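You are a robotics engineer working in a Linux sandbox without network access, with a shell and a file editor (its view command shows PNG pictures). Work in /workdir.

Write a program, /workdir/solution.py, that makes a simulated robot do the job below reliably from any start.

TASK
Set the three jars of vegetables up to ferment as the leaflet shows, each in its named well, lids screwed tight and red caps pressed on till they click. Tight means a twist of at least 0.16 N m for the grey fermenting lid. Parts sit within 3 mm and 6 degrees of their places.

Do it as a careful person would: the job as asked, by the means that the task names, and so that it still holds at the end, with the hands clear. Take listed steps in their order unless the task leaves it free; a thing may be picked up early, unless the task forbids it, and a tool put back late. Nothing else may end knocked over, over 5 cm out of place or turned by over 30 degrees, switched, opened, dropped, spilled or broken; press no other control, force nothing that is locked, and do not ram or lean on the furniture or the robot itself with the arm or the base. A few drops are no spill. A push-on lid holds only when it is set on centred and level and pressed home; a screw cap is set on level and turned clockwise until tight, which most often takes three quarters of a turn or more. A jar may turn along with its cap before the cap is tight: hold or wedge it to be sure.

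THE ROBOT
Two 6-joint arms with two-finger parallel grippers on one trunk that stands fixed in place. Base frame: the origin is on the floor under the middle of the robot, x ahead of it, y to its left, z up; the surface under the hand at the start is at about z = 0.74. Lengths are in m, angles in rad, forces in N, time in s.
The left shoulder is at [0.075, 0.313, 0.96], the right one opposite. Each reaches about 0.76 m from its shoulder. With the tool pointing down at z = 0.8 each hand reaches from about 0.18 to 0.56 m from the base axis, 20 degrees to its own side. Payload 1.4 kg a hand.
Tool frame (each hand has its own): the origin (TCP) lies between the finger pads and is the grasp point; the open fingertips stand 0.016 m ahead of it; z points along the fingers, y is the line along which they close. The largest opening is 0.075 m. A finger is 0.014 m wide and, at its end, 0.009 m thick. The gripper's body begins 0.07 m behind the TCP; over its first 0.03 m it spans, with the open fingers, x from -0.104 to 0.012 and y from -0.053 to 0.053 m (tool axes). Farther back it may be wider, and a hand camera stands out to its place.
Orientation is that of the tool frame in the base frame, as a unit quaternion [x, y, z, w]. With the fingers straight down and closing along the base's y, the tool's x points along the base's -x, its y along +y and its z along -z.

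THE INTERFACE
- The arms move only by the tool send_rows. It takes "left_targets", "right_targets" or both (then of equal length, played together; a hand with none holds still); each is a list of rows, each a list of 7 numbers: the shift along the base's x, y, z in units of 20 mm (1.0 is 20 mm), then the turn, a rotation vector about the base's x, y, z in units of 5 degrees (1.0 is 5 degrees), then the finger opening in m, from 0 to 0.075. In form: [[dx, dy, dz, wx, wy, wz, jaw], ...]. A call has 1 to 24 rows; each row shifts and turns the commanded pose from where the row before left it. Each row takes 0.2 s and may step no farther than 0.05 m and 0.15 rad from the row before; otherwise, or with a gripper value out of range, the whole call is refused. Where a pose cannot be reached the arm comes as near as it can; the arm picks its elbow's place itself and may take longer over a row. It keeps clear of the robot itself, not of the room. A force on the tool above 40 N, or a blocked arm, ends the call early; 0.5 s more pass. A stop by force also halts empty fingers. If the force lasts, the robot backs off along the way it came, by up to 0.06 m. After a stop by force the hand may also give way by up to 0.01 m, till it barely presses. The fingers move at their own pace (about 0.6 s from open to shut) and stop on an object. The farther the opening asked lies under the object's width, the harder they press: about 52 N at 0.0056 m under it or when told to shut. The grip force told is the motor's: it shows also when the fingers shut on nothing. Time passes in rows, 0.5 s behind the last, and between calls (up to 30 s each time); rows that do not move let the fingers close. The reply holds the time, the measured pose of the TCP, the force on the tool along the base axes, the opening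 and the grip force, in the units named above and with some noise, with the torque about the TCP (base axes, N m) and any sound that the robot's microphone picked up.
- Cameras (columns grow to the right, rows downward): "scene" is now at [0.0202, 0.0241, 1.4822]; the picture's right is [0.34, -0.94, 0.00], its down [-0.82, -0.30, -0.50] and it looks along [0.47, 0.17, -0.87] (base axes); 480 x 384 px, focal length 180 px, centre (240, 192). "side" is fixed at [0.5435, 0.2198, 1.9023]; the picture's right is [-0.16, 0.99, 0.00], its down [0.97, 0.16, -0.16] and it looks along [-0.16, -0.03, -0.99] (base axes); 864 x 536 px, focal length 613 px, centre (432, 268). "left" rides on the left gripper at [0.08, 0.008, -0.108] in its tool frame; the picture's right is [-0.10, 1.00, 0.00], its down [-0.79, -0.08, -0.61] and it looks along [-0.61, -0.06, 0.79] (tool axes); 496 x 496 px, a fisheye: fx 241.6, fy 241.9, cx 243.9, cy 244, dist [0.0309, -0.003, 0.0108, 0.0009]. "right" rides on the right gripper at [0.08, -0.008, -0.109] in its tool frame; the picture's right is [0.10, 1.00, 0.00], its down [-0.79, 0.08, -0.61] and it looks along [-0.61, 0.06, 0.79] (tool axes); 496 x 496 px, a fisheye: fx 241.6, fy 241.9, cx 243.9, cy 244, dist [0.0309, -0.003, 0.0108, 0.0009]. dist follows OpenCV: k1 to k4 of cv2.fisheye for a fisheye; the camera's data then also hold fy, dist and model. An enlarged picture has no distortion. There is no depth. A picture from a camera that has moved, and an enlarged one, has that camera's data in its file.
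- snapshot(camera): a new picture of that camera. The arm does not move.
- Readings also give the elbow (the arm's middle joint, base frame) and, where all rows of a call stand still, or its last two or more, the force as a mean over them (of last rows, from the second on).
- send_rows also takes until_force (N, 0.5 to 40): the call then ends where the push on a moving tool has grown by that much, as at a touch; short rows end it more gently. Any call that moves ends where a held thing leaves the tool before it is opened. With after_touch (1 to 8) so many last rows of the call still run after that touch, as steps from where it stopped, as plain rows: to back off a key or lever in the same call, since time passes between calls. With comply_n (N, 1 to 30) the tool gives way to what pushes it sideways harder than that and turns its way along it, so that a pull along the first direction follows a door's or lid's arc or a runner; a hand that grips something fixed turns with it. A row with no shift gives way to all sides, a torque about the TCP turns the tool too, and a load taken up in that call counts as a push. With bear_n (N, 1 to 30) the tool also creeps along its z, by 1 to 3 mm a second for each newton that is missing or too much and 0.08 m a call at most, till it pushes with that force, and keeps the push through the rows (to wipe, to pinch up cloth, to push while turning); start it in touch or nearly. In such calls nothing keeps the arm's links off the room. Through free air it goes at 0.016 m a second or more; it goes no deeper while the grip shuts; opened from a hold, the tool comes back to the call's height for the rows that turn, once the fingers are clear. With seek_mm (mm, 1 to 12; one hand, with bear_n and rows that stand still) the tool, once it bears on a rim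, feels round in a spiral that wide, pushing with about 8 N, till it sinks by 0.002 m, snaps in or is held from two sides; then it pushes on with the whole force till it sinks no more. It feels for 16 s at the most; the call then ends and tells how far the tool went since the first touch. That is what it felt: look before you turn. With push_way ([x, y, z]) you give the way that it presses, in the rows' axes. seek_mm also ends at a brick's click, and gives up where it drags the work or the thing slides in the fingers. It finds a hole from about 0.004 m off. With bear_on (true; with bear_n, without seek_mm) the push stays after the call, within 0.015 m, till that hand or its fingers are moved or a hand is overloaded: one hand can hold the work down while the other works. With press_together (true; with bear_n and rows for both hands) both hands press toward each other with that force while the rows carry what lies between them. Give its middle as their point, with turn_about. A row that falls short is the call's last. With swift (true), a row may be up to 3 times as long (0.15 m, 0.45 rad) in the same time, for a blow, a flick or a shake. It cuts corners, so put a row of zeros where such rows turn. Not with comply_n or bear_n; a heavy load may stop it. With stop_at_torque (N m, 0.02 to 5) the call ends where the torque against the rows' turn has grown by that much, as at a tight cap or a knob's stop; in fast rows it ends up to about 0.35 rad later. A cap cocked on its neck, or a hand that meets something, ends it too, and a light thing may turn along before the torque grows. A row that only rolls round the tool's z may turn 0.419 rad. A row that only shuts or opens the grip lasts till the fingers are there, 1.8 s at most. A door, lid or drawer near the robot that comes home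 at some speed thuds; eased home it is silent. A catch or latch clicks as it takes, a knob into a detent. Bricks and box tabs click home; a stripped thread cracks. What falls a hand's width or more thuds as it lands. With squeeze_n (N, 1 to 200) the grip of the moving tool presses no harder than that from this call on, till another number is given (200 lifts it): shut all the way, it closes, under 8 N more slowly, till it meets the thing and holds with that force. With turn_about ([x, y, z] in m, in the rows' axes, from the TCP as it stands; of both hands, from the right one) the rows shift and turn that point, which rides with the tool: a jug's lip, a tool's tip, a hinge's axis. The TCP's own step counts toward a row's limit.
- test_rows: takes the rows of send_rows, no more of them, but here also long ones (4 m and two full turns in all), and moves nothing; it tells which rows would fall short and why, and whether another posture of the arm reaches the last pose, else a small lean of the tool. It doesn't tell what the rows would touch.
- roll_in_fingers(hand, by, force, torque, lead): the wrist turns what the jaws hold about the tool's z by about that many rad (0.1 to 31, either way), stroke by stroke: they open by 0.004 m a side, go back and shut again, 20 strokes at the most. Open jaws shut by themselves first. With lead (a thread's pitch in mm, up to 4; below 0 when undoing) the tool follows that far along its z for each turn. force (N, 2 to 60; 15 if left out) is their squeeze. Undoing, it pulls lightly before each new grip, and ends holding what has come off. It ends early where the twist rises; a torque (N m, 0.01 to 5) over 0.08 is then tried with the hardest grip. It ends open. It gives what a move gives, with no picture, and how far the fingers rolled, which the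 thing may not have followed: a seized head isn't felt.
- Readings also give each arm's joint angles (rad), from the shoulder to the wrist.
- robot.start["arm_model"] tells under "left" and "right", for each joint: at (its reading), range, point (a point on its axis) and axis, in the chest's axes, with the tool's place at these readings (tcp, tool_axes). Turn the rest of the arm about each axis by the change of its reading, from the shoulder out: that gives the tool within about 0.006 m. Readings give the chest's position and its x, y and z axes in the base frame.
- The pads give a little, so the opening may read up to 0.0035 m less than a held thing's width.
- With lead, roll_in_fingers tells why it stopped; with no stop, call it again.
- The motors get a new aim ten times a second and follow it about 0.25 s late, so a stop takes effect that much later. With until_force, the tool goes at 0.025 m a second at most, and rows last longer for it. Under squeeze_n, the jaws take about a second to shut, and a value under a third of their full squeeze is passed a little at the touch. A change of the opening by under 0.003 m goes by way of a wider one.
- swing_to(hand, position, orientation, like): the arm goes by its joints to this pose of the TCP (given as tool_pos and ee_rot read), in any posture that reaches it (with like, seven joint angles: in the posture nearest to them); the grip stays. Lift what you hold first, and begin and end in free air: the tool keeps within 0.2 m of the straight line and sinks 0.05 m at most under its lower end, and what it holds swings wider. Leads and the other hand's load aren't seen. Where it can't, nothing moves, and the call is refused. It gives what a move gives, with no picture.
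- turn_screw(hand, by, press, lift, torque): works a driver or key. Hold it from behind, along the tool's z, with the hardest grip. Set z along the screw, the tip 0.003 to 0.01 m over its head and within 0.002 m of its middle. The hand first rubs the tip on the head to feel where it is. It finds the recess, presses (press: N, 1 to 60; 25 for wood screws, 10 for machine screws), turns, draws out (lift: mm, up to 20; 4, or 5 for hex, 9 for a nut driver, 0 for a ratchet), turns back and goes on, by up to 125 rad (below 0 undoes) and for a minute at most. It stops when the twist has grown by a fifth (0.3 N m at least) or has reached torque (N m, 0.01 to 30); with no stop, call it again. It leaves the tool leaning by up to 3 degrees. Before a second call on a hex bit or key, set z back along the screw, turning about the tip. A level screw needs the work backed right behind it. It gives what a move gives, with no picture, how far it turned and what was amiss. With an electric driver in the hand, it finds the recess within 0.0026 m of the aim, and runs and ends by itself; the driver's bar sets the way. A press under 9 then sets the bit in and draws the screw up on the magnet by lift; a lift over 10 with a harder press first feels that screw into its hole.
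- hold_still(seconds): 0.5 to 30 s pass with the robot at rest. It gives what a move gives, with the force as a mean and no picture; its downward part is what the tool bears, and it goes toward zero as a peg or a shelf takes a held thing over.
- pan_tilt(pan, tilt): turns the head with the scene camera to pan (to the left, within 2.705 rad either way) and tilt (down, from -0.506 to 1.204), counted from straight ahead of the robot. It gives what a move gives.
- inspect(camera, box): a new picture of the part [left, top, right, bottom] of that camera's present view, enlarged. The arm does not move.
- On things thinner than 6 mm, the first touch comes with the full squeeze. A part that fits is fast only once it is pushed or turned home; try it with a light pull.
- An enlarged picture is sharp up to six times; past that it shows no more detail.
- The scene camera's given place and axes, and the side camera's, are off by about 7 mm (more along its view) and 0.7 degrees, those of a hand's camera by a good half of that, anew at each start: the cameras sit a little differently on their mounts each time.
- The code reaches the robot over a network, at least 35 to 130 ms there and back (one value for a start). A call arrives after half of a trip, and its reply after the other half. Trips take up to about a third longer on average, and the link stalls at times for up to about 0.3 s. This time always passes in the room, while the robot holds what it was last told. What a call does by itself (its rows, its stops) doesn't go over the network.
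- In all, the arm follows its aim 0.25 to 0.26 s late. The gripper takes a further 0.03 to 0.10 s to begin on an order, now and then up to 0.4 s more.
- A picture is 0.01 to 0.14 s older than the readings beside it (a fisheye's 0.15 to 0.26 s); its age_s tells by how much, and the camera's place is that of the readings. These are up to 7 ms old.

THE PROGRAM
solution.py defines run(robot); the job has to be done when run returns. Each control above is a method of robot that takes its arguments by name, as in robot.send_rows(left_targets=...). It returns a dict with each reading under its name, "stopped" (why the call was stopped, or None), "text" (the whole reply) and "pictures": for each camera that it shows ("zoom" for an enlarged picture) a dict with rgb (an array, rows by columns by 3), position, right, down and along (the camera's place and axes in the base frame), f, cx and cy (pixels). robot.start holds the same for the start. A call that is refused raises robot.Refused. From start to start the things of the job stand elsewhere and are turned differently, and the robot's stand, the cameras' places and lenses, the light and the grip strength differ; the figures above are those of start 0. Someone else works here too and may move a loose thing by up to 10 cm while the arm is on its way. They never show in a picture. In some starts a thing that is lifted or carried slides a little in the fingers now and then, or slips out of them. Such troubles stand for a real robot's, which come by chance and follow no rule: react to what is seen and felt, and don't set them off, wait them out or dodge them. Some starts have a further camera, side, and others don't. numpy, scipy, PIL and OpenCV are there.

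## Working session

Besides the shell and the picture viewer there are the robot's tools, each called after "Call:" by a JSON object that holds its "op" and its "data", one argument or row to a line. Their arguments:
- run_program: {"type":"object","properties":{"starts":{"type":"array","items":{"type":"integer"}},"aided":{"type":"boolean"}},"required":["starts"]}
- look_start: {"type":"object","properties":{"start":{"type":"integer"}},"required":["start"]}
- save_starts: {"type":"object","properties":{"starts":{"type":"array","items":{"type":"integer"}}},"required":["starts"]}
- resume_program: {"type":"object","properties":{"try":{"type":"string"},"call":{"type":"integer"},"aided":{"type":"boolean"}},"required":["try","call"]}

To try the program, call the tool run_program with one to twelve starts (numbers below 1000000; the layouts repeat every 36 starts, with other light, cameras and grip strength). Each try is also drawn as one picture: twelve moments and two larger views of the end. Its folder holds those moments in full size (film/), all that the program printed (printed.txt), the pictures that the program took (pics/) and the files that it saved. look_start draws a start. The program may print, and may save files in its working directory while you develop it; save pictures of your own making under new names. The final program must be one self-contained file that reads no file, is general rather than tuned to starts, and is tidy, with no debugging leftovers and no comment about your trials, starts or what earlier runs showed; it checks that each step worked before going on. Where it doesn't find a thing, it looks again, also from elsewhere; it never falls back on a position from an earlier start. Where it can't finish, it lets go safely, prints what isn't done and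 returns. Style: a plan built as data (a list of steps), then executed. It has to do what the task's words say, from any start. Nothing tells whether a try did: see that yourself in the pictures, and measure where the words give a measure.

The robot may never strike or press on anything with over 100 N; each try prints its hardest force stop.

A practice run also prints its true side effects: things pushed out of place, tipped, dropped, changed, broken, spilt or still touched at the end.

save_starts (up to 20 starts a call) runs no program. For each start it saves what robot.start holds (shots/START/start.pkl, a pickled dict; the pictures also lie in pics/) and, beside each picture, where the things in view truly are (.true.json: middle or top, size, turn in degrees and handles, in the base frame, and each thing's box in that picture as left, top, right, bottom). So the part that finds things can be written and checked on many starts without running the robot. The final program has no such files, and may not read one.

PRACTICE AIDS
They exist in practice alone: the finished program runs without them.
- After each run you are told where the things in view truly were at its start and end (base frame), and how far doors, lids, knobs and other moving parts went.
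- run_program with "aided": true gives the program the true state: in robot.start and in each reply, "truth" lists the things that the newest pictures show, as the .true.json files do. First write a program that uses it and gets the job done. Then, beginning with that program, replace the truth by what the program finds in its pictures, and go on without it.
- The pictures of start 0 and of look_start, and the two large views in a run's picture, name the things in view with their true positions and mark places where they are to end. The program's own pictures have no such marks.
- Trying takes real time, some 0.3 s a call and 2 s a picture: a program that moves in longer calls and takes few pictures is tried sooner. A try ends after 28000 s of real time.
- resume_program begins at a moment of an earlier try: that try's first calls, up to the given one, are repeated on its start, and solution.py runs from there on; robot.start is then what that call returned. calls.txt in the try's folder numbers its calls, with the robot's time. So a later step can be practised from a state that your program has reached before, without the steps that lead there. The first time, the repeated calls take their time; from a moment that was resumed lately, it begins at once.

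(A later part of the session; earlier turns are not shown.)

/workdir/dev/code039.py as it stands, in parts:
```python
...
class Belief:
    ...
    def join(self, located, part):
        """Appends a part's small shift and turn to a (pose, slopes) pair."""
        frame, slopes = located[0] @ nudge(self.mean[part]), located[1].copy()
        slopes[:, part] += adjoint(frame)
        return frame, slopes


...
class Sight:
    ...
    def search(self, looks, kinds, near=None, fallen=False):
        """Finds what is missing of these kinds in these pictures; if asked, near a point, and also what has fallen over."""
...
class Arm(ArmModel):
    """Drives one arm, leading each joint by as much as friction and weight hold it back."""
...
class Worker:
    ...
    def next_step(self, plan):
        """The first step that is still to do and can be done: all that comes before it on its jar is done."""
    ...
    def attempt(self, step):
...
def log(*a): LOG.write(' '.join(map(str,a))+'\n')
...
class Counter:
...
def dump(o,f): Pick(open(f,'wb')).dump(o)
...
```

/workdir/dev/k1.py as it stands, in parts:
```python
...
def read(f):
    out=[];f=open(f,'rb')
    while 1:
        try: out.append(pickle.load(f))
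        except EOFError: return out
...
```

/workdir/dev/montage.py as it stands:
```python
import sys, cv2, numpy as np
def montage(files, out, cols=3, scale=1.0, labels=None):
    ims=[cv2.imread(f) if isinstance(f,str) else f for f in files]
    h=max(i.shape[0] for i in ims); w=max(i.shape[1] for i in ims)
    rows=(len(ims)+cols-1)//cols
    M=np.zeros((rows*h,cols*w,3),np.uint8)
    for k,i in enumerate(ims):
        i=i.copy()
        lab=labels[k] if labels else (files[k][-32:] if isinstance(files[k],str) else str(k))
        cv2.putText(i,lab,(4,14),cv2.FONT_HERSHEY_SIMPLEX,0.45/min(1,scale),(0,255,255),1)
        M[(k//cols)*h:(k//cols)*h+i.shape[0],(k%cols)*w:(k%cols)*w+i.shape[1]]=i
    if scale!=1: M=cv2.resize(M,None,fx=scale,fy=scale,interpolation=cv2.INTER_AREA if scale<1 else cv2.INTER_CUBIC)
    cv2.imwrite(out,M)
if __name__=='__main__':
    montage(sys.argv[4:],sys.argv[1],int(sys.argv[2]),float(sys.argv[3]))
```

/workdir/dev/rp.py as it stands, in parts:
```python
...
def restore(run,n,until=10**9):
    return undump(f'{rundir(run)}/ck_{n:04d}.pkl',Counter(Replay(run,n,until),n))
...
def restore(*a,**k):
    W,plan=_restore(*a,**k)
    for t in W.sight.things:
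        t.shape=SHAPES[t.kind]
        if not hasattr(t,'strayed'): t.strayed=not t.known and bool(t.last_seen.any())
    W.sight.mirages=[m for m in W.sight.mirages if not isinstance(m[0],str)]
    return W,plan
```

```bash
cd /workdir/dev && cat src/00_geometry.py | sed -n 1,170p; cat src/30_belief.py | sed -n 95,175p
```

```text
"""Sets three jars of vegetables up to ferment: jars, weights, lids, airlocks, floats, caps.

Things are found by fitting their outlines to the pictures. One Kalman filter holds their poses
together with the errors of the arms and of the cameras' mounts, so that each look serves both.
The job itself is the list of steps from make_plan(), which run() carries out.
"""
import contextlib
import copy
import itertools
from dataclasses import dataclass, replace

import cv2
import numpy as np
from numpy.linalg import norm
from scipy.spatial.transform import Rotation

MM = 1e-3
DEG = np.pi / 180
TABLE_Z, TABLE_SIZE = 0.74, np.array([0.55, 1.17])
UP = np.array([0.0, 0.0, 1.0])


class Trouble(Exception):
    """A step did not go as it should; the text says what was seen or felt."""


class Moved(Trouble):
    """Something is not where it was, but its new place is known."""


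class Hindered(Trouble):
    """The arm could not do as it should, and had better try another way."""


# ---------------------------------------------------------------------------- geometry

def unit(v):
    return v / (norm(v, axis=-1, keepdims=True) + 1e-12)


def pose(place=(0.0, 0.0, 0.0), axes=np.eye(3)):
    """Homogeneous transform; both parts may have leading dimensions."""
    place, axes = np.asarray(place, float), np.asarray(axes, float)
    out = np.zeros(np.broadcast_shapes(place.shape[:-1], axes.shape[:-2]) + (4, 4))
    out[..., :3, :3], out[..., :3, 3], out[..., 3, 3] = axes, place, 1.0
    return out


def turn(rotvec):
    rotvec = np.asarray(rotvec, float)
    return Rotation.from_rotvec(rotvec.reshape(-1, 3)).as_matrix().reshape(rotvec.shape + (3,))


def rotvec_of(axes):
    return Rotation.from_matrix(axes).as_rotvec()


def nudge(twist):
    """Transform for a small shift and turn."""
    return pose(twist[..., :3], turn(twist[..., 3:]))


def spin(angle):
    return pose(axes=turn(np.asarray(angle, float)[..., None] * UP))


def inverse(frame):
    axes = np.swapaxes(frame[..., :3, :3], -1, -2)
    return pose(-(axes @ frame[..., :3, 3:])[..., 0], axes)


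def carry(frame, points):
    """Points (rows) given in a frame, expressed outside it."""
    if frame.ndim == 2:
        return points @ frame[:3, :3].T + frame[:3, 3]
    rows = frame[..., :3, :].reshape(-1, 4) @ np.c_[points, np.ones(len(points))].T
    return np.swapaxes(rows.reshape(frame.shape[:-2] + (3, len(points))), -1, -2)


def adjoint(frame):
    """Matrix that expresses a twist given in a frame outside it."""
    axes = frame[:3, :3]
    return np.block([[axes, np.cross(frame[:3, 3], axes.T).T], [np.zeros((3, 3)), axes]])


def lean(frame):
    """Angle between a frame's z and the vertical."""
    return np.arccos(np.clip(frame[..., 2, 2], -1, 1))


def raised(frame, height):
    return pose(np.asarray(height, float)[..., None] * UP) @ frame


def grid(*ranges):
    return np.stack(np.meshgrid(*ranges, indexing="ij"), -1).reshape(-1, len(ranges))


def span(half, step):
    count = int(np.ceil(half / step))
    return np.arange(-count, count + 1) * step


def pointing(heading, tilt):
    """Tool axes with the fingers leaning by tilt from straight down toward heading."""
    lean_axes = turn(np.asarray(tilt, float)[..., None] * np.array([0.0, -1.0, 0.0]))
    return spin(heading)[..., :3, :3] @ lean_axes @ np.diag([-1.0, 1.0, -1.0])


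# ---------------------------------------------------------------------------- kinematics

UPPER_ARM, FOREARM, FOREARM_BEND = 0.264, np.hypot(0.245, 0.06), np.arctan2(0.06, 0.245)
SHOULDER_OUT, WRIST_LINK = 0.02, 0.074
WRIST_IN_TOOL = np.array([-0.0439, 0.0, -0.1663])
ARM_FOOT = {"left": np.array([0.06, 0.3, 0.96]), "right": np.array([0.06, -0.3, 0.96])}
# Joints as used here: swing, shoulder, elbow, wrist pitch, wrist yaw, roll, alike for both arms.
JOINT_LOW = np.array([-2.5, -1.5, FOREARM_BEND + 0.39, -1.5, -1.35, -2.02])
JOINT_HIGH = np.array([2.5, 2.02, 2.9, 1.5, 1.35, 2.02])
JOINT_SPARE = np.array([0.08, 0.036, 0.08, 0.036, 0.18, 0.036])    # how far these limits may be overstepped


def chain(side, joints):
    """A point on each joint's axis, those axes and the tool's pose."""
    swing, shoulder, elbow, bend, yaw, roll = np.moveaxis(joints[..., None], -2, 0)
    out = np.concatenate([np.cos(swing), np.sin(swing), 0 * swing], -1)
    across = np.cross(UP, out)
    fore, pitch = shoulder + elbow - FOREARM_BEND, shoulder + elbow + bend - np.pi / 2
    link = np.cos(pitch) * out - np.sin(pitch) * UP
    back = -np.sin(pitch) * out - np.cos(pitch) * UP
    z = np.cos(yaw) * link + np.sin(yaw) * across
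    x = np.cos(roll) * back + np.sin(roll) * np.cross(z, back)
    steps = [ARM_FOOT[side] + 0 * out, SHOULDER_OUT * out,
             UPPER_ARM * (np.sin(shoulder) * out + np.cos(shoulder) * UP),
             FOREARM * (np.sin(fore) * out + np.cos(fore) * UP), WRIST_LINK * link, 0 * out]
    points = np.cumsum(np.stack(steps, -2), -2)
    axes = np.stack([UP + 0 * out, across, across, across, -back, z], -2)
    tool = np.stack([x, np.cross(z, x), z], -1)
    return points, axes, pose(points[..., 5, :] - tool @ WRIST_IN_TOOL, tool)


def solve_joints(side, tool):
    """Joints for a tool pose; the elbow is straight where the pose is too far."""
    x, z = tool[..., :3, 0], tool[..., :3, 2]
    wrist = tool[..., :3, 3] + tool[..., :3, :3] @ WRIST_IN_TOOL - ARM_FOOT[side]
    swing = np.arctan2(wrist[..., 1], wrist[..., 0])
    out = np.stack([np.cos(swing), np.sin(swing), 0 * swing], -1)
    pitch = np.arctan2(-z[..., 2], (z * out).sum(-1))
    yaw = np.arcsin(np.clip((z * np.cross(UP, out)).sum(-1), -1, 1))
    ahead = (wrist * out).sum(-1) - SHOULDER_OUT - WRIST_LINK * np.cos(pitch)
    above = wrist[..., 2] + WRIST_LINK * np.sin(pitch)
    fold = np.arccos(np.clip((ahead ** 2 + above ** 2 - UPPER_ARM ** 2 - FOREARM ** 2)
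                             / (2 * UPPER_ARM * FOREARM), -1, 1))
    shoulder = np.arctan2(ahead, above) - np.arctan2(FOREARM * np.sin(fold), UPPER_ARM + FOREARM * np.cos(fold))
    elbow = fold + FOREARM_BEND
    back = -np.sin(pitch)[..., None] * out - np.cos(pitch)[..., None] * UP
    roll = np.arctan2((x * np.cross(z, back)).sum(-1), (x * back).sum(-1))
    return np.stack([swing, shoulder, elbow, pitch - shoulder - elbow + np.pi / 2, yaw, roll], -1)


def joint_room(joints):
    """Angle left to the nearest joint limit; negative beyond it."""
    return np.minimum(joints - JOINT_LOW, JOINT_HIGH - joints).min(-1)



    def in_hand(self):
        return isinstance(self.parent, ArmModel)

    def is_loose(self):
        return self.known and self.parent is None and not self.shape.prism


class ArmModel:
    """Where a hand and its camera truly are, given the motors' readings."""

    WANDER, FOOT_SPREAD = spreads(1.2, 1.2, 0.25, 0.25), spreads(8, 8, 0.6)
    USUAL_LEVERS = np.array([0.0, 0.42, 0.26, 0.03, 0.0, 0.0])

    def __init__(self, belief, side, start):
        self.belief, self.side = belief, side
        self.offsets = belief.add(np.full(6, 0.045))
        self.flex = belief.add([0.0, 0.04, 0.06, 0.06, 0.06, 0.0])
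        self.foot = belief.add(self.FOOT_SPREAD)
        self.wander = belief.add(self.WANDER)
        self.mount = belief.add(spreads(4, 9, 0.4, 0.4))
        self.camera_in_tool = inverse(self.read_tool(start)) @ View(start["pictures"][side]).told
        self.joints = solve_joints(side, self.read_tool(start))
        self.opening = start[side + "_grip_width"]

    def read_tool(self, reply):
        axes = Rotation.from_quat(reply[self.side + "_ee_rot"]).as_matrix()
        return pose(reply[self.side + "_tool_pos"], axes)

    def follow(self, told_tool):
        """Takes a new reading; what the model leaves out changes with the way gone."""
        joints = solve_joints(self.side, told_tool)
        keep = np.exp(-norm(joints - self.joints))
        self.belief.loosen(self.wander, self.WANDER * np.sqrt(1 - keep ** 2), keep)
        self.joints = joints

    def levers(self, joints):
        """The lever of the hand's weight about each joint, less the usual one."""
        points, axes, tool = chain(self.side, joints)
        mass = (tool @ [-0.04, 0, -0.1, 1])[..., None, :3]
        return (axes * np.cross(UP, mass - points)).sum(-1) - self.USUAL_LEVERS

    def bent(self, joints):
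        return self.belief.mean[self.offsets] + self.belief.mean[self.flex] * self.levers(joints)

    def foot_error(self):
        foot = pose(ARM_FOOT[self.side])
        return shifted(self.belief.join(fixed(foot), self.foot), inverse(foot))

    def links_at(self, joints):
        """True joint points and tool pose for these readings."""
        foot = self.foot_error()[0]
        points, _, tool = chain(self.side, joints + self.bent(joints))
        return carry(foot, points), foot @ tool @ nudge(self.belief.mean[self.wander])

    def joints_for(self, tool):
        """Readings at which the tool truly has this pose."""
        plain = inverse(self.foot_error()[0]) @ tool @ inverse(nudge(self.belief.mean[self.wander]))
        true = solve_joints(self.side, plain)
        joints = true - self.bent(true - self.bent(true - self.belief.mean[self.offsets]))
        joints[..., 2] = np.where(true[..., 2] < FOREARM_BEND + 0.1, 0.0, joints[..., 2])
        return joints

    def locate(self, joints=None):
        joints = self.joints if joints is None else joints
        foot, slopes = self.foot_error()
        points, axes, tool = chain(self.side, joints + self.bent(joints))
        slopes[:, self.offsets] = adjoint(foot) @ np.c_[np.cross(points, axes), axes].T
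        slopes[:, self.flex] = slopes[:, self.offsets] * self.levers(joints)
        return self.belief.join((foot @ tool, slopes), self.wander)

    def locate_camera(self):
        return self.belief.join(shifted(self.locate(), self.camera_in_tool), self.mount)

    @property
    def frame(self):
        return self.locate()[0]
```

```bash
cd /workdir/dev && CODE=code039.py python z1.py /tmp/m.png 3 0.8 039:381:72o,79o,80o,81o,102o,103o 2>&1 | tail -3; sed -n 135,150p ../runs/039_start381/log.txt | cut -c1-175; sed -n 1,75p src/60_planner.py
```

```text
  look 103 jar:0.66[-0.9 0.4 -0.5] 
  drv 104 l n6 at[573.4 580.2 839.1] miss[1.4 -0.5 -3.3] F[-0.1 0.4 1.2] Tz -0.03 w 50.1  
  drv 105 l n1 at[575.3 580.2 838.8] miss[1.7 -0.1 1.4] F[-3.1 -0.9 1.1] Tz -0.01 w 50.1 p0  foot 740.4 true []
  grip 106 (0.0712,) -> 71.1 f 0.0 moved[0.5 0.0 1.0]
  drv 107 l n8 at[580.8 580.9 899.0] miss[4.9 0.6 4.2] F[2.7 1.7 -2.0] Tz 0.02 w 71.1  
  look 108 jar:0.62[-0.1 -2.3 1.8] 
PICK jar left at[583.4 584.1 792.5] cost 0.57 tilt 35 short 0.0 place False
  drv 110 l n26 at[573.4 578.5 886.6] miss[-4.4 -2.6 8.5] F[-5.5 -3.0 -0.4] Tz -0.04 w 75.1  
  look 111 jar:0.84 
  look 112 jar:0.83[-1.3 -0.1 0.8] 
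  RESTS 113 jar False now 497@0/0.84 | 58@90/0.34 519@0/0.85 true tilt None
  drv 114 l n4 at[572.5 577.9 879.9] miss[-5.2 -3.0 2.0] F[-0.2 -0.4 0.9] Tz 0.00 w 75.1  
  drv 115 l n2 at[572.2 579.3 874.7] miss[-5.4 -1.7 -3.3] F[-4.6 -3.0 -1.3] Tz 0.02 w 75.1  
  drv 116 l n2 at[575.0 578.9 877.3] miss[-2.5 -2.1 -0.8] F[-4.6 -2.6 -0.7] Tz 0.01 w 75.1  
  drv 117 l n8 at[571.9 579.3 823.8] miss[-5.9 -1.7 -1.2] F[0.4 0.5 1.3] Tz 0.07 w 75.1  
  look 118 jar:0.86[0.6 1.2 -0.3] 
# ---------------------------------------------------------------------------- planning

# Balls (x, y, z, radius) in mm that fill out a finger, and the rest of the hand with its camera.
FINGER_BALLS = ((3, 3.5, 12.5, 3.5), (-3, 3.5, 12.5, 3.5), (2.5, 4, 3, 4), (-6, 4, 3, 4), (-14, 4, 3, 4), (2, 4.5, -9, 4.5),
                (-11, 4.5, -9, 4.5), (-24, 4.5, -9, 4.5), (0, 7, -22, 7), (-19, 7, -22, 7), (-39, 6, -22, 6), (-3, 10, -36, 10),
                (-25, 10, -36, 10), (-47, 9, -36, 9), (-68, 7, -36, 7), (-7, 15, -52, 15), (-35, 15, -52, 15),
                (-64, 14, -54, 14), (-93, 12, -56, 12))
HAND_BALLS = (*((x, y, -74, 18) for x in (-88, -60, -32, -5) for y in (-38, -13, 13, 38)), (-44, 0, -110, 31), (-44, 0, -140, 31),
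              (-44, 0, -175, 36), (5, 0, -122, 14), (30, 0, -122, 12), (55, 0, -122, 12), (83, 0, -123, 18))


def hand_balls(opening):
    """Centres and radii of the balls that fill out a hand, in its tool frame."""
    fingers, rest = np.array(FINGER_BALLS), np.array(HAND_BALLS) * MM
    centres = np.r_[on_finger(fingers[:, :3], opening, 1), on_finger(fingers[:, :3], opening, -1), rest[:, :3]]
    return centres, np.r_[np.tile(fingers[:, 3] * MM, 2), rest[:, 3]]


def room_from_robot(side, points):
    """Distance from points to the shelf that carries the arms and to the foot of this arm."""
    x, y, z = np.moveaxis(points, -1, 0)
    shelf = np.stack([x - 0.172, abs(y) - 0.44, abs(z - 0.849) - 0.019], -1)
    foot = np.stack([np.hypot(x - ARM_FOOT[side][0], y - ARM_FOOT[side][1]) - 0.068, abs(z - 0.96) - 0.1], -1)
    return np.minimum(*(norm(over.clip(0), axis=-1) + over.max(-1).clip(None, 0) for over in (shelf, foot)))


@dataclass(frozen=True)
class Part:
    """How one kind of part is held and where it goes; heights are in the frame of what it goes onto."""
    kind: str
    onto: str
    width: float          # between the fingers
    grasp: float          # height of the grasp point on the part
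    mouth: float          # where its foot first meets what it goes onto
    release: float        # where its foot is when it is pressed or let go
    seat: float           # where its foot ends up
    leeway: float         # how freely the hand may lean while it fits the part
    press: float          # force that seats it; none if it is let go just over its place
    wider: float          # how far the fingers open to let it go
    play: tuple           # how closely it then sits: across and up in mm, tilt in degrees
    slack: float = 0.02   # how much wider than the part the fingers come in
    short: float = 0.0    # how far the grasp point stays short of the part's axis
    low: bool = False     # whether it is held by its foot, for the other hand to take it over
    drags: bool = False   # whether it is not held at all, but drawn along under the shut fingertips
    endwise: bool = False  # whether the hand comes at it along the fingers, not from above
    askew: tuple = (0,)   # degrees by which the pads may meet it aslant, turning it as they shut
    rolls: tuple = (0, 14, -14)                # degrees that the hand may come round a part that lies
    tilts: tuple = tuple(range(-60, 81, 5))    # degrees between the fingers and its axis

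    @property
    def opening(self):
        return 0.0 if self.drags else min(self.width + self.slack, WIDE_OPEN)

    @property
    def hover(self):
        """How far over its grasp the open hand is clear of the part."""
        return np.clip(SHAPES[self.kind].height - self.grasp, 0.016, 0.031) + 0.024

    def backed(self, tool, distance):
        """A grasping pose, drawn back the way that the hand comes."""
        return tool @ raised(np.eye(4), -distance) if self.endwise else raised(tool, distance)

    def held_at(self, heading, tilt, askew=0.0):
        """The tool's pose in the frame of the part that it holds."""
        axes = turn(np.multiply.outer(askew, [1, 0, 0])) @ pointing(0.0, tilt)
        return spin(heading) @ pose([-self.short, 0, self.grasp], axes) @ pose(-GRASP_POINT)


PARTS = {part.kind: part for part in (
    Part("jar", "well", 0.0573, 0.074, 0.0177, 0.0, 0.0, 40 * DEG, 4.0, 0.015, (1.2, 0.3, 0.2)),
    Part("weight", "jar", 0.0137, 0.025, 0.105, 0.076, 0.072, 20 * DEG, 0.0, 0.005, (1.0, 1.0, 1.0)),
    Part("lid", "jar", 0.0594, 0.009, 0.105, 0.095, 0.092, 15 * DEG, 8.0, 0.015, (0.4, 1.0, 0.4)),
    Part("airlock", "lid", 0.0338, 0.054, 0.028, 0.015, 0.013, 18 * DEG, 15.0, 0.015, (0.5, 1.5, 1.0)),
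    Part("float", "airlock", 0.021, 0.026, 0.068, 0.050, 0.025, 30 * DEG, 0.0, 0.008, (1.5, 1.0, 1.0)),
    Part("cap", "airlock", 0.0408, 0.0085, 0.068, 0.061, 0.059, 20 * DEG, 20.0, 0.015, (0.5, 1.5, 1.0)))}
```

View /tmp/m.png

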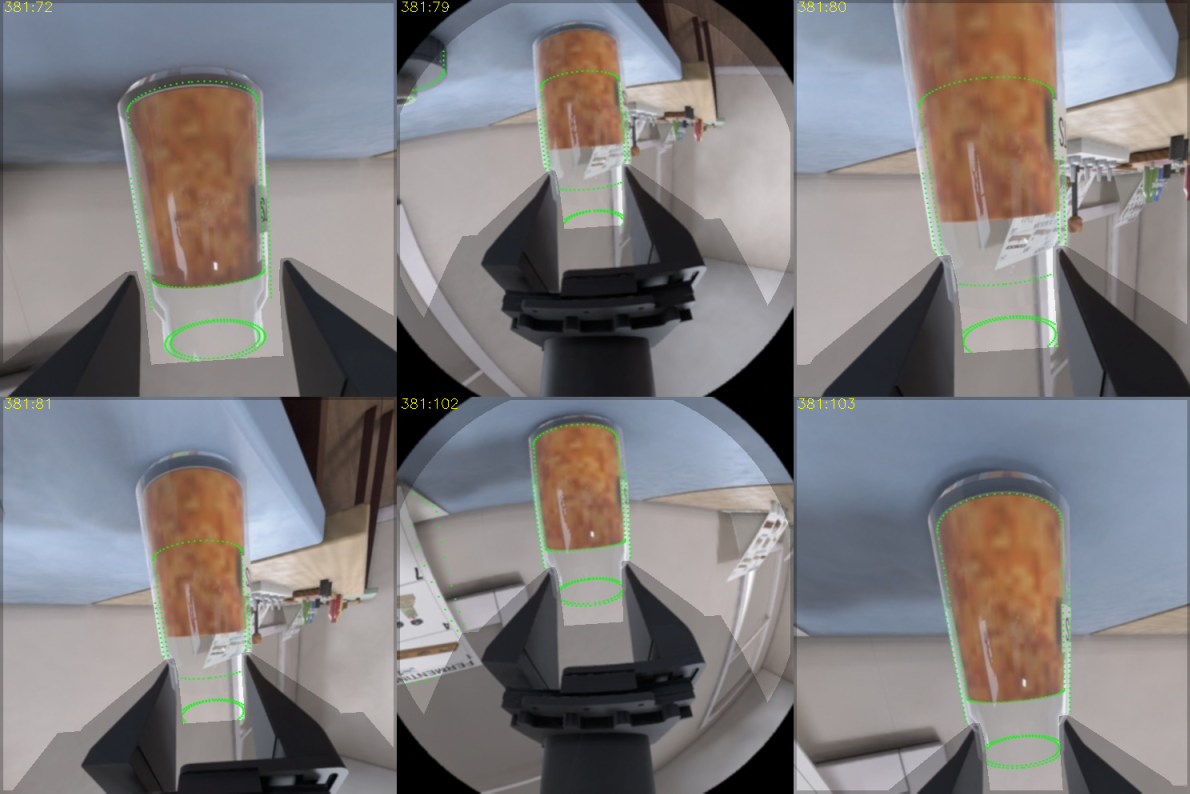

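```bash
cd /workdir/dev && sh_() { awk -v a=$2 -v b=$3 '{if(match($0,/^  (drv|look|grip|RESTS|TEXT) [0-9]+/)){split($0,x," ");n=x[2]+0}; if(n>=a&&n<=b)print}' ../runs/039_start$1/log.txt | cut -c1-150; }; echo 375; sh_ 375 22 47; echo 389; sh_ 389 25 33; echo 382; sh_ 382 115 121;  echo 369; sh_ 369 140 156; sed -n 55,95p src/30_belief.py
```

```text
375
  drv 22 l n8 at[413.5 530.8 827.7] miss[0.4 -0.9 0.8] F[-0.3 0.6 1.7] Tz -0.04 w 74.6  
  look 23 jar:0.88[-0.3 -0.1 -0.0] 
  drv 24 l n1 at[413.0 531.5 824.8] miss[-0.1 -0.3 0.0] F[-1.3 -0.7 0.7] Tz -0.03 w 74.6  
  grip 25 (0.0,) -> 57.1 f 53.2 moved[-0.2 0.9 -0.2]
  drv 26 l n5 at[412.0 530.7 849.1] miss[-0.9 -1.7 -0.5] F[1.7 2.0 -2.8] Tz -0.02 w 49.9  
  look 27 jar:0.79[-2.4 -0.9 -21.9] 
  look 28 jar:0.79[0.1 -0.0 -0.1] 
TROUBLE Moved('the jar has slid in the fingers') at ['fit:2378']
PRINT jar for the kraut: the jar has slid in the fingers
STEP jar for the kraut  try 1 call 28 cpu 25 wall 144
  drv 29 l n5 at[412.5 530.1 872.6] miss[-0.2 -0.4 -1.8] F[-1.0 -0.2 -3.9] Tz -0.05 w 49.9  
   TEXT 30 stopped in row 9 (left hand): the held thing left the tool; the commanded pose is now the measured one
  drv 30 l n9 at[352.4 650.8 867.4] miss[18.1 -23.4 0.7] F[3.3 2.8 0.1] Tz 0.01 w 0.3  
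PRINT jar for the kraut: the left arm was stopped: stopped in row 9 (left hand): the held thing left the tool; the commanded pose is now the measured 
STEP jar for the kraut (recover) try 2 call 30 cpu 25 wall 151
  grip 31 (0.0,) -> 0.3 f 41.2 moved[0.7 -0.5 0.0]
  LOSE jar [353.8 650.9 813.5]
  drv 32 l n8 at[354.8 649.5 914.0] miss[1.7 -0.8 1.5] F[0.8 3.4 0.5] Tz -0.05 w 0.3  
  drv 33 l n16 at[96.9 613.6 1020.9] miss[-0.4 -0.7 1.3] F[0.1 1.9 1.4] Tz -0.01 w 0.3  
  look 35 lea:1.00[-1.8 -0.5 3.3] sta:0.94[-1.1 -0.6 0.9] rac:0.73[-0.6 0.2 0.6] 
  look 41 sta:0.75 rac:1.00 cap:0.98 cap:1.00 flo:0.97 flo:0.97 flo:0.95 lid:0.89 air:0.80 
  look 41 lea:0.98 sta:0.87 wel:0.99 wel:1.00 wel:1.00 jar:0.85 cap:0.97 flo:0.94 wei:0.94 wei:0.92 lid:0.96 lid:0.95 lid:0.93 
  look 41 sta:0.98 wel:1.00 jar:0.80 jar:0.89 wei:0.89 wei:0.72 wei:0.87 
  look 41 lea:1.00[-3.1 -0.5 -0.5] rac:0.99 cap:0.93 flo:0.97 flo:0.99 lid:0.96 air:0.79 air:0.82 
  look 41 lea:0.82 sta:0.99 rac:1.00 wel:1.00 wel:1.00 jar:0.88 jar:0.69 lid:0.96 lid:0.94 
  look 41 lea:1.00 jar:0.86 jar:0.74 wei:0.75 wei:0.93 lid:0.94 
  FOUND jar [405.5 564.7 792.5] lean 0 [-0.0 -0.0 1.0] share 0.74 None
  SURVEY missing []
STEP jar for the kraut  try 2 call 41 cpu 30 wall 176
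PICK jar left at[405.5 564.7 792.5] cost 0.01 tilt 15 short 0.0 place False
  drv 42 l n17 at[404.4 563.4 979.1] miss[1.1 0.5 -0.5] F[1.0 0.7 1.3] Tz 0.04 w 75.0  
  look 43 sta:0.91 wei:0.85 wei:0.80 wei:0.90 lid:0.95 jar:0.73 wel:0.99 jar:0.78 
  drv 44 l n9 at[403.2 564.1 880.2] miss[0.1 1.4 0.7] F[2.9 1.7 0.5] Tz 0.04 w 75.0  
  look 45 sta:0.89 wei:0.93 wei:0.75 wei:0.87 lid:0.89 jar:0.75 jar:0.72 
  look 46 jar:0.82[-0.8 -0.7 0.5] 
  RESTS 47 jar False now 662@0/0.81 | 116@90/0.36 657@0/0.81 true tilt None
389
  drv 25 l n9 at[516.4 596.4 827.2] miss[-0.6 1.0 1.3] F[-0.3 -0.5 1.4] Tz 0.01 w 75.0  
  look 26 jar:0.83[-0.3 2.0 -0.1] 
  drv 27 l n1 at[517.6 596.1 823.5] miss[0.7 0.7 -0.4] F[-4.5 -3.1 0.1] Tz 0.01 w 75.0  
  grip 28 (0.0,) -> 57.2 f 60.4 moved[0.8 0.6 0.6]
  drv 29 l n5 at[515.8 594.2 844.8] miss[-2.6 -2.6 -4.3] F[-0.7 -1.3 -4.4] Tz 0.02 w 57.2  
   TEXT 30 stopped in row 10 (left hand): the held thing left the tool; the commanded pose is now the measured one
  drv 30 l n37 at[503.0 515.8 888.0] miss[241.5 231.0 10.4] F[-2.6 -1.4 0.1] Tz -0.01 w 0.1  
TROUBLE Hindered('the left arm was stopped: stopped in row 10 (left hand): the held thing left the tool; the commanded pose is now the measured one') 
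PRINT jar for the kraut: the left arm was stopped: stopped in row 10 (left hand): the held thing left the tool; the commanded pose is now the measured
STEP jar for the kraut (recover) try 1 call 30 cpu 22 wall 137
  grip 31 (0.0,) -> 0.1 f 46.3 moved[0.1 0.1 0.1]
  LOSE jar [505.4 516.4 856.4]
  drv 32 l n8 at[504.0 515.6 930.6] miss[0.9 -0.4 -2.5] F[0.4 0.4 -1.7] Tz -0.02 w 0.1  
  drv 33 l n20 at[95.5 620.6 1015.0] miss[-3.9 2.2 0.2] F[0.5 3.0 0.9] Tz -0.02 w 0.1  
382
  drv 115 l n8 at[520.6 348.5 826.7] miss[-0.1 0.7 0.0] F[-0.6 -0.2 0.8] Tz 0.03 w 75.3  
  look 116 jar:0.87[0.1 1.2 0.4] 
  grip 117 (0.0,) -> 57.4 f 57.1 moved[-0.2 0.1 -0.2]
  drv 118 l n5 at[518.1 346.6 847.7] miss[-2.3 -1.0 -3.4] F[0.1 -1.1 -4.3] Tz -0.02 w 57.4  
   TEXT 119 stopped in row 9 (left hand): the held thing left the tool; the commanded pose is now the measured one
  drv 119 l n18 at[468.3 253.9 886.9] miss[101.9 81.3 7.9] F[-3.0 0.8 -0.1] Tz 0.01 w 0.2  
TROUBLE Hindered('the left arm was stopped: stopped in row 9 (left hand): the held thing left the tool; the commanded pose is now the measured one') a
PRINT jar for the beet: the left arm was stopped: stopped in row 9 (left hand): the held thing left the tool; the commanded pose is now the measured o
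STEP jar for the beet (recover) try 1 call 119 cpu 81 wall 444
  grip 120 (0.0,) -> 0.2 f 44.0 moved[1.0 0.4 0.0]
  LOSE jar [472.7 253.6 853.5]
  drv 121 l n8 at[469.8 254.6 929.8] miss[0.5 0.1 -2.0] F[-0.1 0.1 -1.9] Tz -0.02 w 0.2  
369
  drv 140 l n5 at[531.5 368.5 849.9] miss[-2.0 -0.4 -0.4] F[-2.2 -0.1 -3.1] Tz -0.00 w 50.4  
  look 141 jar:0.84[-2.1 -3.8 -21.7] 
  look 142 jar:0.85[0.2 0.1 -0.1] 
TROUBLE Moved('the jar has slid in the fingers') at ['fit:2378']
PRINT jar for the beet: the jar has slid in the fingers
STEP jar for the beet  try 1 call 142 cpu 47 wall 455
  drv 143 l n5 at[530.7 368.5 872.3] miss[-0.6 0.3 -2.9] F[0.1 0.3 -5.3] Tz -0.01 w 50.4  
  drv 144 l n4 at[523.7 375.6 866.4] miss[-1.2 1.0 -0.6] F[3.3 0.2 -2.8] Tz -0.03 w 50.4  
  look 145 sta:0.91 flo:0.96 wei:0.85 lid:0.95 jar:0.76 jar:0.90 wel:0.82 jar:0.78 air:0.72 
  look 146 jar:0.84[-0.2 0.0 0.1] 
  drv 147 l n4 at[525.0 374.7 852.1] miss[0.2 -0.0 1.0] F[-1.0 -0.9 -1.4] Tz -0.02 w 50.4  
  drv 148 l n2 at[526.0 374.8 847.6] miss[-0.0 -0.0 1.7] F[-3.2 0.2 -2.3] Tz 0.02 w 50.4 p0  foot 740.6 true []
  drv 149 l n1 at[526.1 374.8 847.5] miss[-0.3 -0.0 1.5] F[-2.6 -0.6 -1.7] Tz -0.01 w 50.4 p0  foot 740.5 true []
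  drv 150 l n1 at[526.1 374.3 846.8] miss[-0.2 -0.5 0.8] F[-4.4 -0.1 -2.8] Tz -0.00 w 50.4 p0  foot 739.8 true []
  grip 151 (0.0714,) -> 71.6 f 0.1 moved[-0.0 0.0 0.1]
  drv 152 l n9 at[529.0 374.5 903.2] miss[2.8 0.1 1.1] F[0.9 -0.8 -1.8] Tz -0.02 w 71.6  
  look 153 jar:0.82[-0.0 -0.1 0.2] 
PICK jar left at[525.9 374.5 792.5] cost 0.02 tilt 15 short 0.0 place False
  drv 154 l n4 at[522.2 374.1 879.2] miss[-0.9 0.0 -0.6] F[4.1 -0.7 0.3] Tz 0.01 w 75.0  
  look 155 sta:0.96 flo:1.00 wei:0.84 lid:0.90 jar:0.75 jar:0.78 wel:0.79 jar:0.78 air:0.71 
  look 156 jar:0.83[-0.1 0.3 0.1] 
def spreads(across, up, tilt, twirl=0.0):
    """Spread of a pose, from mm and degrees."""
    return np.array([across * MM, across * MM, up * MM, tilt * DEG, tilt * DEG, twirl * DEG])


class Thing:
    """Something on the table, on another thing or in a hand."""

    def __init__(self, belief, kind, colour=None):
        self.belief, self.kind, self.colour, self.shape = belief, kind, colour or kind, SHAPES[kind]
        self.part = belief.add(np.zeros(6))
        self.parent, self.pivot, self.rest = None, np.eye(4), np.eye(4)
        self.known, self.home, self.play = False, False, np.zeros(6)
        self.last_seen, self.match, self.strayed = np.zeros(3), 1.0, False
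        self.conviction = 1.04    # how much better another stance must fit before it is believed

    def put(self, parent, seat, spread, play, pivot=None):
        """Takes it to be at seat in the parent's frame, to within spread, or play if it is disturbed.

        Both are about pivot, in that frame's axes.
        """
        self.parent, self.known, self.home, self.play = parent, True, False, play
        self.pivot = pose(seat[:3, 3] if pivot is None else pivot)
        self.rest = inverse(self.pivot) @ seat
        self.belief.loosen(self.part, spread, keep=0.0)

    def locate(self):
        base = self.parent.locate() if self.parent else fixed(np.eye(4))
        return shifted(self.belief.join(shifted(base, self.pivot), self.part), self.rest)

    @property
    def frame(self):
        return self.locate()[0]

    @property
    def middle(self):
        return (self.frame @ [0, 0, self.shape.height / 2, 1])[:3]

    def is_known(self):
        return self.known and (not isinstance(self.parent, Thing) or self.parent.is_known())
```

```bash
cd /workdir/dev && python - <<'E'
import glob,re,collections
picks=collections.Counter();ev=[]
for d in sorted(glob.glob('/workdir/runs/0[23]*_start*')):
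    try: L=open(d+'/log.txt').read().splitlines()
    except: continue
    if int(d.split('/')[-1][:3]) in (27,28,35,37): continue
    kind=None;z=None
    for i,l in enumerate(L):
        if l.startswith('PICK'): kind=l.split()[1];picks[kind]+=1;at=l
        if l.startswith('   TEXT') and 'left the tool' in l:
            nxt=next((x for x in L[i:] if x.startswith('  FOUND '+kind)),'')
            dr=next((x for x in L[i:] if x.startswith('  drv')),'')
            ev.append((kind,d[-13:].split('/')[-1],'drop',re.search(r'row \d+',l)[0],re.search(r'at\[[^]]*\]',at)[0],re.search(r'at\[[^]]*\]',dr)[0],nxt[8:50]))
        if l.startswith('TROUBLE') and 'slid' in l: ev.append((kind,d[-13:].split('/')[-1],'slide'))
print(picks)
for e in sorted(ev): print(*e)
E
```

```text
Counter({'airlock': 396, 'lid': 373, 'jar': 356, 'float': 338, 'cap': 335, 'weight': 296})
airlock 033_start51 drop row 12 at[356.7 -6.2 773.8] at[419.5 110.5 950.4] 
airlock 038_start81 drop row 3 at[794.0 -187.3 774.0] at[434.8 307.7 833.7] airlock [475.9 408.0 757.2] lean 90 [0.9 -
cap 031_start18 drop row 1 at[315.0 -42.2 746.0] at[315.3 -40.9 783.0] cap [318.1 -43.5 746.0] lean 0 [0.0 0.0 1.
cap 039_start369 drop row 11 at[557.4 -164.5 746.1] at[521.9 -74.4 899.5] cap [581.9 -112.9 746.0] lean 0 [0.0 -0.0 
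float 021_start12 drop row 4 at[423.7 -243.2 754.9] at[385.5 179.6 948.6] 
float 030_start186 drop row 1 at[369.7 -209.2 755.0] at[368.8 -205.0 801.0] float [373.3 -208.4 755.0] lean 0 [0.0 0.0
jar 026_start10 drop row 13 at[342.4 343.8 792.4] at[381.9 220.8 939.1] 
jar 030_start79 drop row 9 at[387.8 365.8 792.4] at[412.5 257.5 892.2] jar [401.5 325.6 792.5] lean 0 [-0.0 0.0 1
jar 033_start55 drop row 14 at[488.3 572.5 793.0] at[447.2 472.8 884.4] jar [459.4 439.2 769.0] lean 90 [-0.1 -1.0
jar 039_start369 slide
jar 039_start375 drop row 9 at[413.3 532.0 792.5] at[352.4 650.8 867.4] jar [405.5 564.7 792.5] lean 0 [-0.0 -0.0 
jar 039_start375 slide
jar 039_start382 drop row 9 at[523.8 347.8 792.6] at[468.3 253.9 886.9] jar [507.4 304.1 792.4] lean 0 [0.0 0.0 1.
jar 039_start389 drop row 10 at[521.1 596.2 792.4] at[503.0 515.8 888.0] jar [518.6 551.9 792.4] lean 0 [-0.0 -0.0 
lid 026_start10 drop row 10 at[475.9 257.2 753.4] at[422.8 92.7 854.1] lid [498.0 227.9 753.9] lean 0 [0.0 -0.0 1
```

```bash
cd /workdir/dev && python - <<'E'
import glob,re,collections,numpy as np
for d in sorted(glob.glob('/workdir/runs/0[23]*_start*')):
    try: L=open(d+'/log.txt').read().splitlines()
    except: continue
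    if int(d.split('/')[-1][:3]) in (27,28,35,37) or int(d.split('/')[-1][:3])<26: continue
    kind=None;held=False;o=[];w0=None;first=0
    for i,l in enumerate(L):
        if l.startswith('PICK'): kind=l.split()[1];held=False
        if l.startswith('  grip'):
            held='(0.0,)' in l;w0=float(re.search(r'-> (\S+)',l)[1]);first=0
        if held and l.startswith('  drv'):
            w=float(re.search(r' w (\S+)',l)[1])
            if abs(w-w0)>2.0: o.append(f'{kind}@{l.split()[1]} w{w0}->{w}');w0=w
            if 'foot' in l: held=False
        if held and l.startswith('  look') and kind:
            m=re.findall(kind[:3]+r':\S+?\[(\S+) (\S+) (\S+)\]',l)
            for x in m:
                x=np.array(x,float)
                if np.linalg.norm(x)>3.5 and (kind!='jar' or abs(x[2])>2.5): o.append(f'{kind}@{l.split()[1]} {x}')
    if o: print(d.split('/')[-1],'; '.join(o)[:330])
E
```

```text
026_start10 jar@52 w57.6->0.0; jar@65 w0.0->74.9; lid@503 [-13.8 -16.    0.2]; lid@561 w57.5->0.0; lid@575 w0.0->74.9
026_start11 lid@216 [ 2.7 -0.8  2.9]
026_start13 float@463 [ 6.  -0.1  4.6]
026_start16 airlock@429 [ 1.8 -1.7  2.7]; cap@626 [-2.7 -2.4  1.3]
026_start5 float@458 [ 2.6 -0.8  2.8]
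029_start1 lid@122 w58.1->75.0; lid@123 [ 2.5  5.7 -6.5]
029_start2 cap@299 w39.3->60.7; cap@300 [-0.4  5.  -2.8]
029_start5 lid@118 w58.2->75.0; lid@119 [ 1.   7.8 -3.6]; airlock@228 [ 2.9 -1.7  1.8]
029_start8 lid@111 w57.6->75.0; lid@112 [ 5.2  9.4 -5.3]
030_start186 jar@32 [-2.  -0.2 -6.3]; float@446 [ 5.3 -0.3  4.7]; float@467 w19.3->0.3
030_start46 cap@488 [-0.8  0.8 -3.6]
030_start79 jar@25 w57.5->0.0
031_start18 jar@26 w57.4->50.7; jar@34 [ -0.8   0.9 -20.5]; float@457 [ 4.2 -0.9  3. ]; cap@590 w39.8->0.1
031_start20 jar@29 [10.5  2.6 -5. ]; float@629 [ 3.2 -1.4  3.4]
031_start22 airlock@405 w32.3->53.4
032_start12 float@507 [ 5.6 -1.9 -0.4]
032_start15 float@626 [2.9 1.7 3.1]
032_start19 float@493 [ 1.9 -0.8  3.4]
032_start21 airlock@348 [2.3 0.8 3.5]
032_start22 airlock@530 w31.9->53.8; airlock@531 [-1.  -1.8 -3.1]
032_start9 jar@32 [3.6 0.6 3.1]
033_start22 airlock@440 w32.2->53.5
033_start45 airlock@97 w0.0->75.1
033_start51 airlock@334 w32.4->0.0; airlock@347 w0.0->75.1
033_start55 jar@57 w56.7->0.0
033_start58 airlock@79 [16.2 18.6  0.5]; airlock@95 [-2.5 -3.3  0.8]; airlock@96 [-4.7 -2.4  1.5]; jar@162 w57.6->50.3; airlock@626 w32.4->53.3
033_start9 cap@55 [3.4 4.1 0.1]; airlock@86 w0.0->74.4; lid@380 [ 1.6 -0.   4.8]
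034_start31 float@441 [ 3.  -1.5  4.5]
034_start35 jar@75 [-4.9  2.8 -6.8]
036_start117 airlock@81 [ 13.1 -13.3  -2.3]; airlock@563 w32.4->53.6
036_start130 airlock@402 w31.8->53.3; airlock@471 w32.8->53.6
036_start22 airlock@423 w32.0->53.3; airlock@493 w32.4->53.7
036_start45 cap@70 [1.1 0.4 3.5]; airlock@91 [-6.6  8.6  2.3]; airlock@534 w32.3->53.4
036_start58 airlock@82 w0.0->75.2; airlock@484 w31.8->53.3
036_start81 airlock@85 w0.0->75.3; airlock@96 w75.3->0.0; airlock@114 [-3.1 -5.4  1.1]; airlock@545 w32.6->53.9; cap@775 [ 3.4 -1.7 -5.7]
036_start9 airlock@88 w0.3->74.9
036_start94 airlock@401 w32.5->53.7; airlock@402 [ 0.3 -2.  -3.2]; airlock@403 [ 2.1 -2.5 -1.7]; airlock@463 w32.3->53.2
038_start117 cap@57 [3.7 3.1 0.9]
038_start153 jar@31 [ 1.7 -1.5  2.7]
038_start81 cap@57 [3.6 1.6 0.9]; airlock@73 w31.7->0.0; airlock@86 w0.0->74.9
039_start369 jar@140 w57.5->50.4; jar@141 [ -2.1  -3.8 -21.7]; cap@717 w39.1->0.0; cap@752 w39.6->61.1; cap@753 [-1.1 -0.9 -5. ]; cap@796 w38.6->60.4; cap@797 [0.1 4.8 3.4]
039_start375 jar@26 w57.1->49.9; jar@27 [ -2.4  -0.9 -21.9]; jar@30 w49.9->0.3; float@545 [ 4.4 -0.2 -4.8]; float@567 [ 3.1 -0.6  2.1]
039_start379 weight@174 [ 2.6 -2.  -3.9]
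039_start381 jar@78 w57.5->50.2; jar@102 [-13.5  -6.8 -23.4]
039_start382 jar@119 w57.4->0.2; airlock@478 w31.6->53.4; airlock@547 w32.5->53.9; cap@787 [-0.   0.  -3.8]
039_start389 jar@30 w57.2->0.1
039_start395 jar@145 [-0.9 -1.  -7.1]
```

```bash
cd /workdir/dev && cat > w15.py <<'E'
import sys,os
os.environ['CODE']='code039.py'
import rp
from rp import *
from multiprocessing import Pool
def one(run):
    rp.LOG=open(os.devnull,'w');sys.stdout=rp.LOG
    W,plan=restore(run,0);rec=[]
    ol=Arm.learn_sag;od=Arm.drive
    def l(s,miss,moved,way):
        rec.append(('learn',s.side,s.robot.n,s.aim.copy(),s.joints.copy(),miss.copy(),moved.copy(),way,s.sag.copy()));return ol(s,miss,moved,way)
    def d(s,path,free=True,press=0.0):
        lost=s.aim_lost
        r=od(s,path,free,press)
        if lost and not s.aim_lost: rec.append(('sync',s.side,s.robot.n,s.aim.copy(),s.joints.copy(),s.sag.copy()))
        return r
    Arm.learn_sag=l;Arm.drive=d
    try:
        while step:=W.next_step(plan): W.attempt(step)
    except End as e: pass
    pickle.dump(rec,open(f'/tmp/sag_{run}.pkl','wb'));return run,len(rec),W.robot.n
print(Pool(2,maxtasksperchild=1).map(one,['039_start381','039_start382','039_start389','039_start380','039_start375','039_start385'],1))
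E
time python w15.py
```

```text
[('039_start381', 289, 748), ('039_start382', 308, 830), ('039_start389', 198, 575), ('039_start380', 173, 544), ('039_start375', 266, 714), ('039_start385', 210, 615)]
real	6m9.055s
user	11m38.131s
sys	0m3.104s
```

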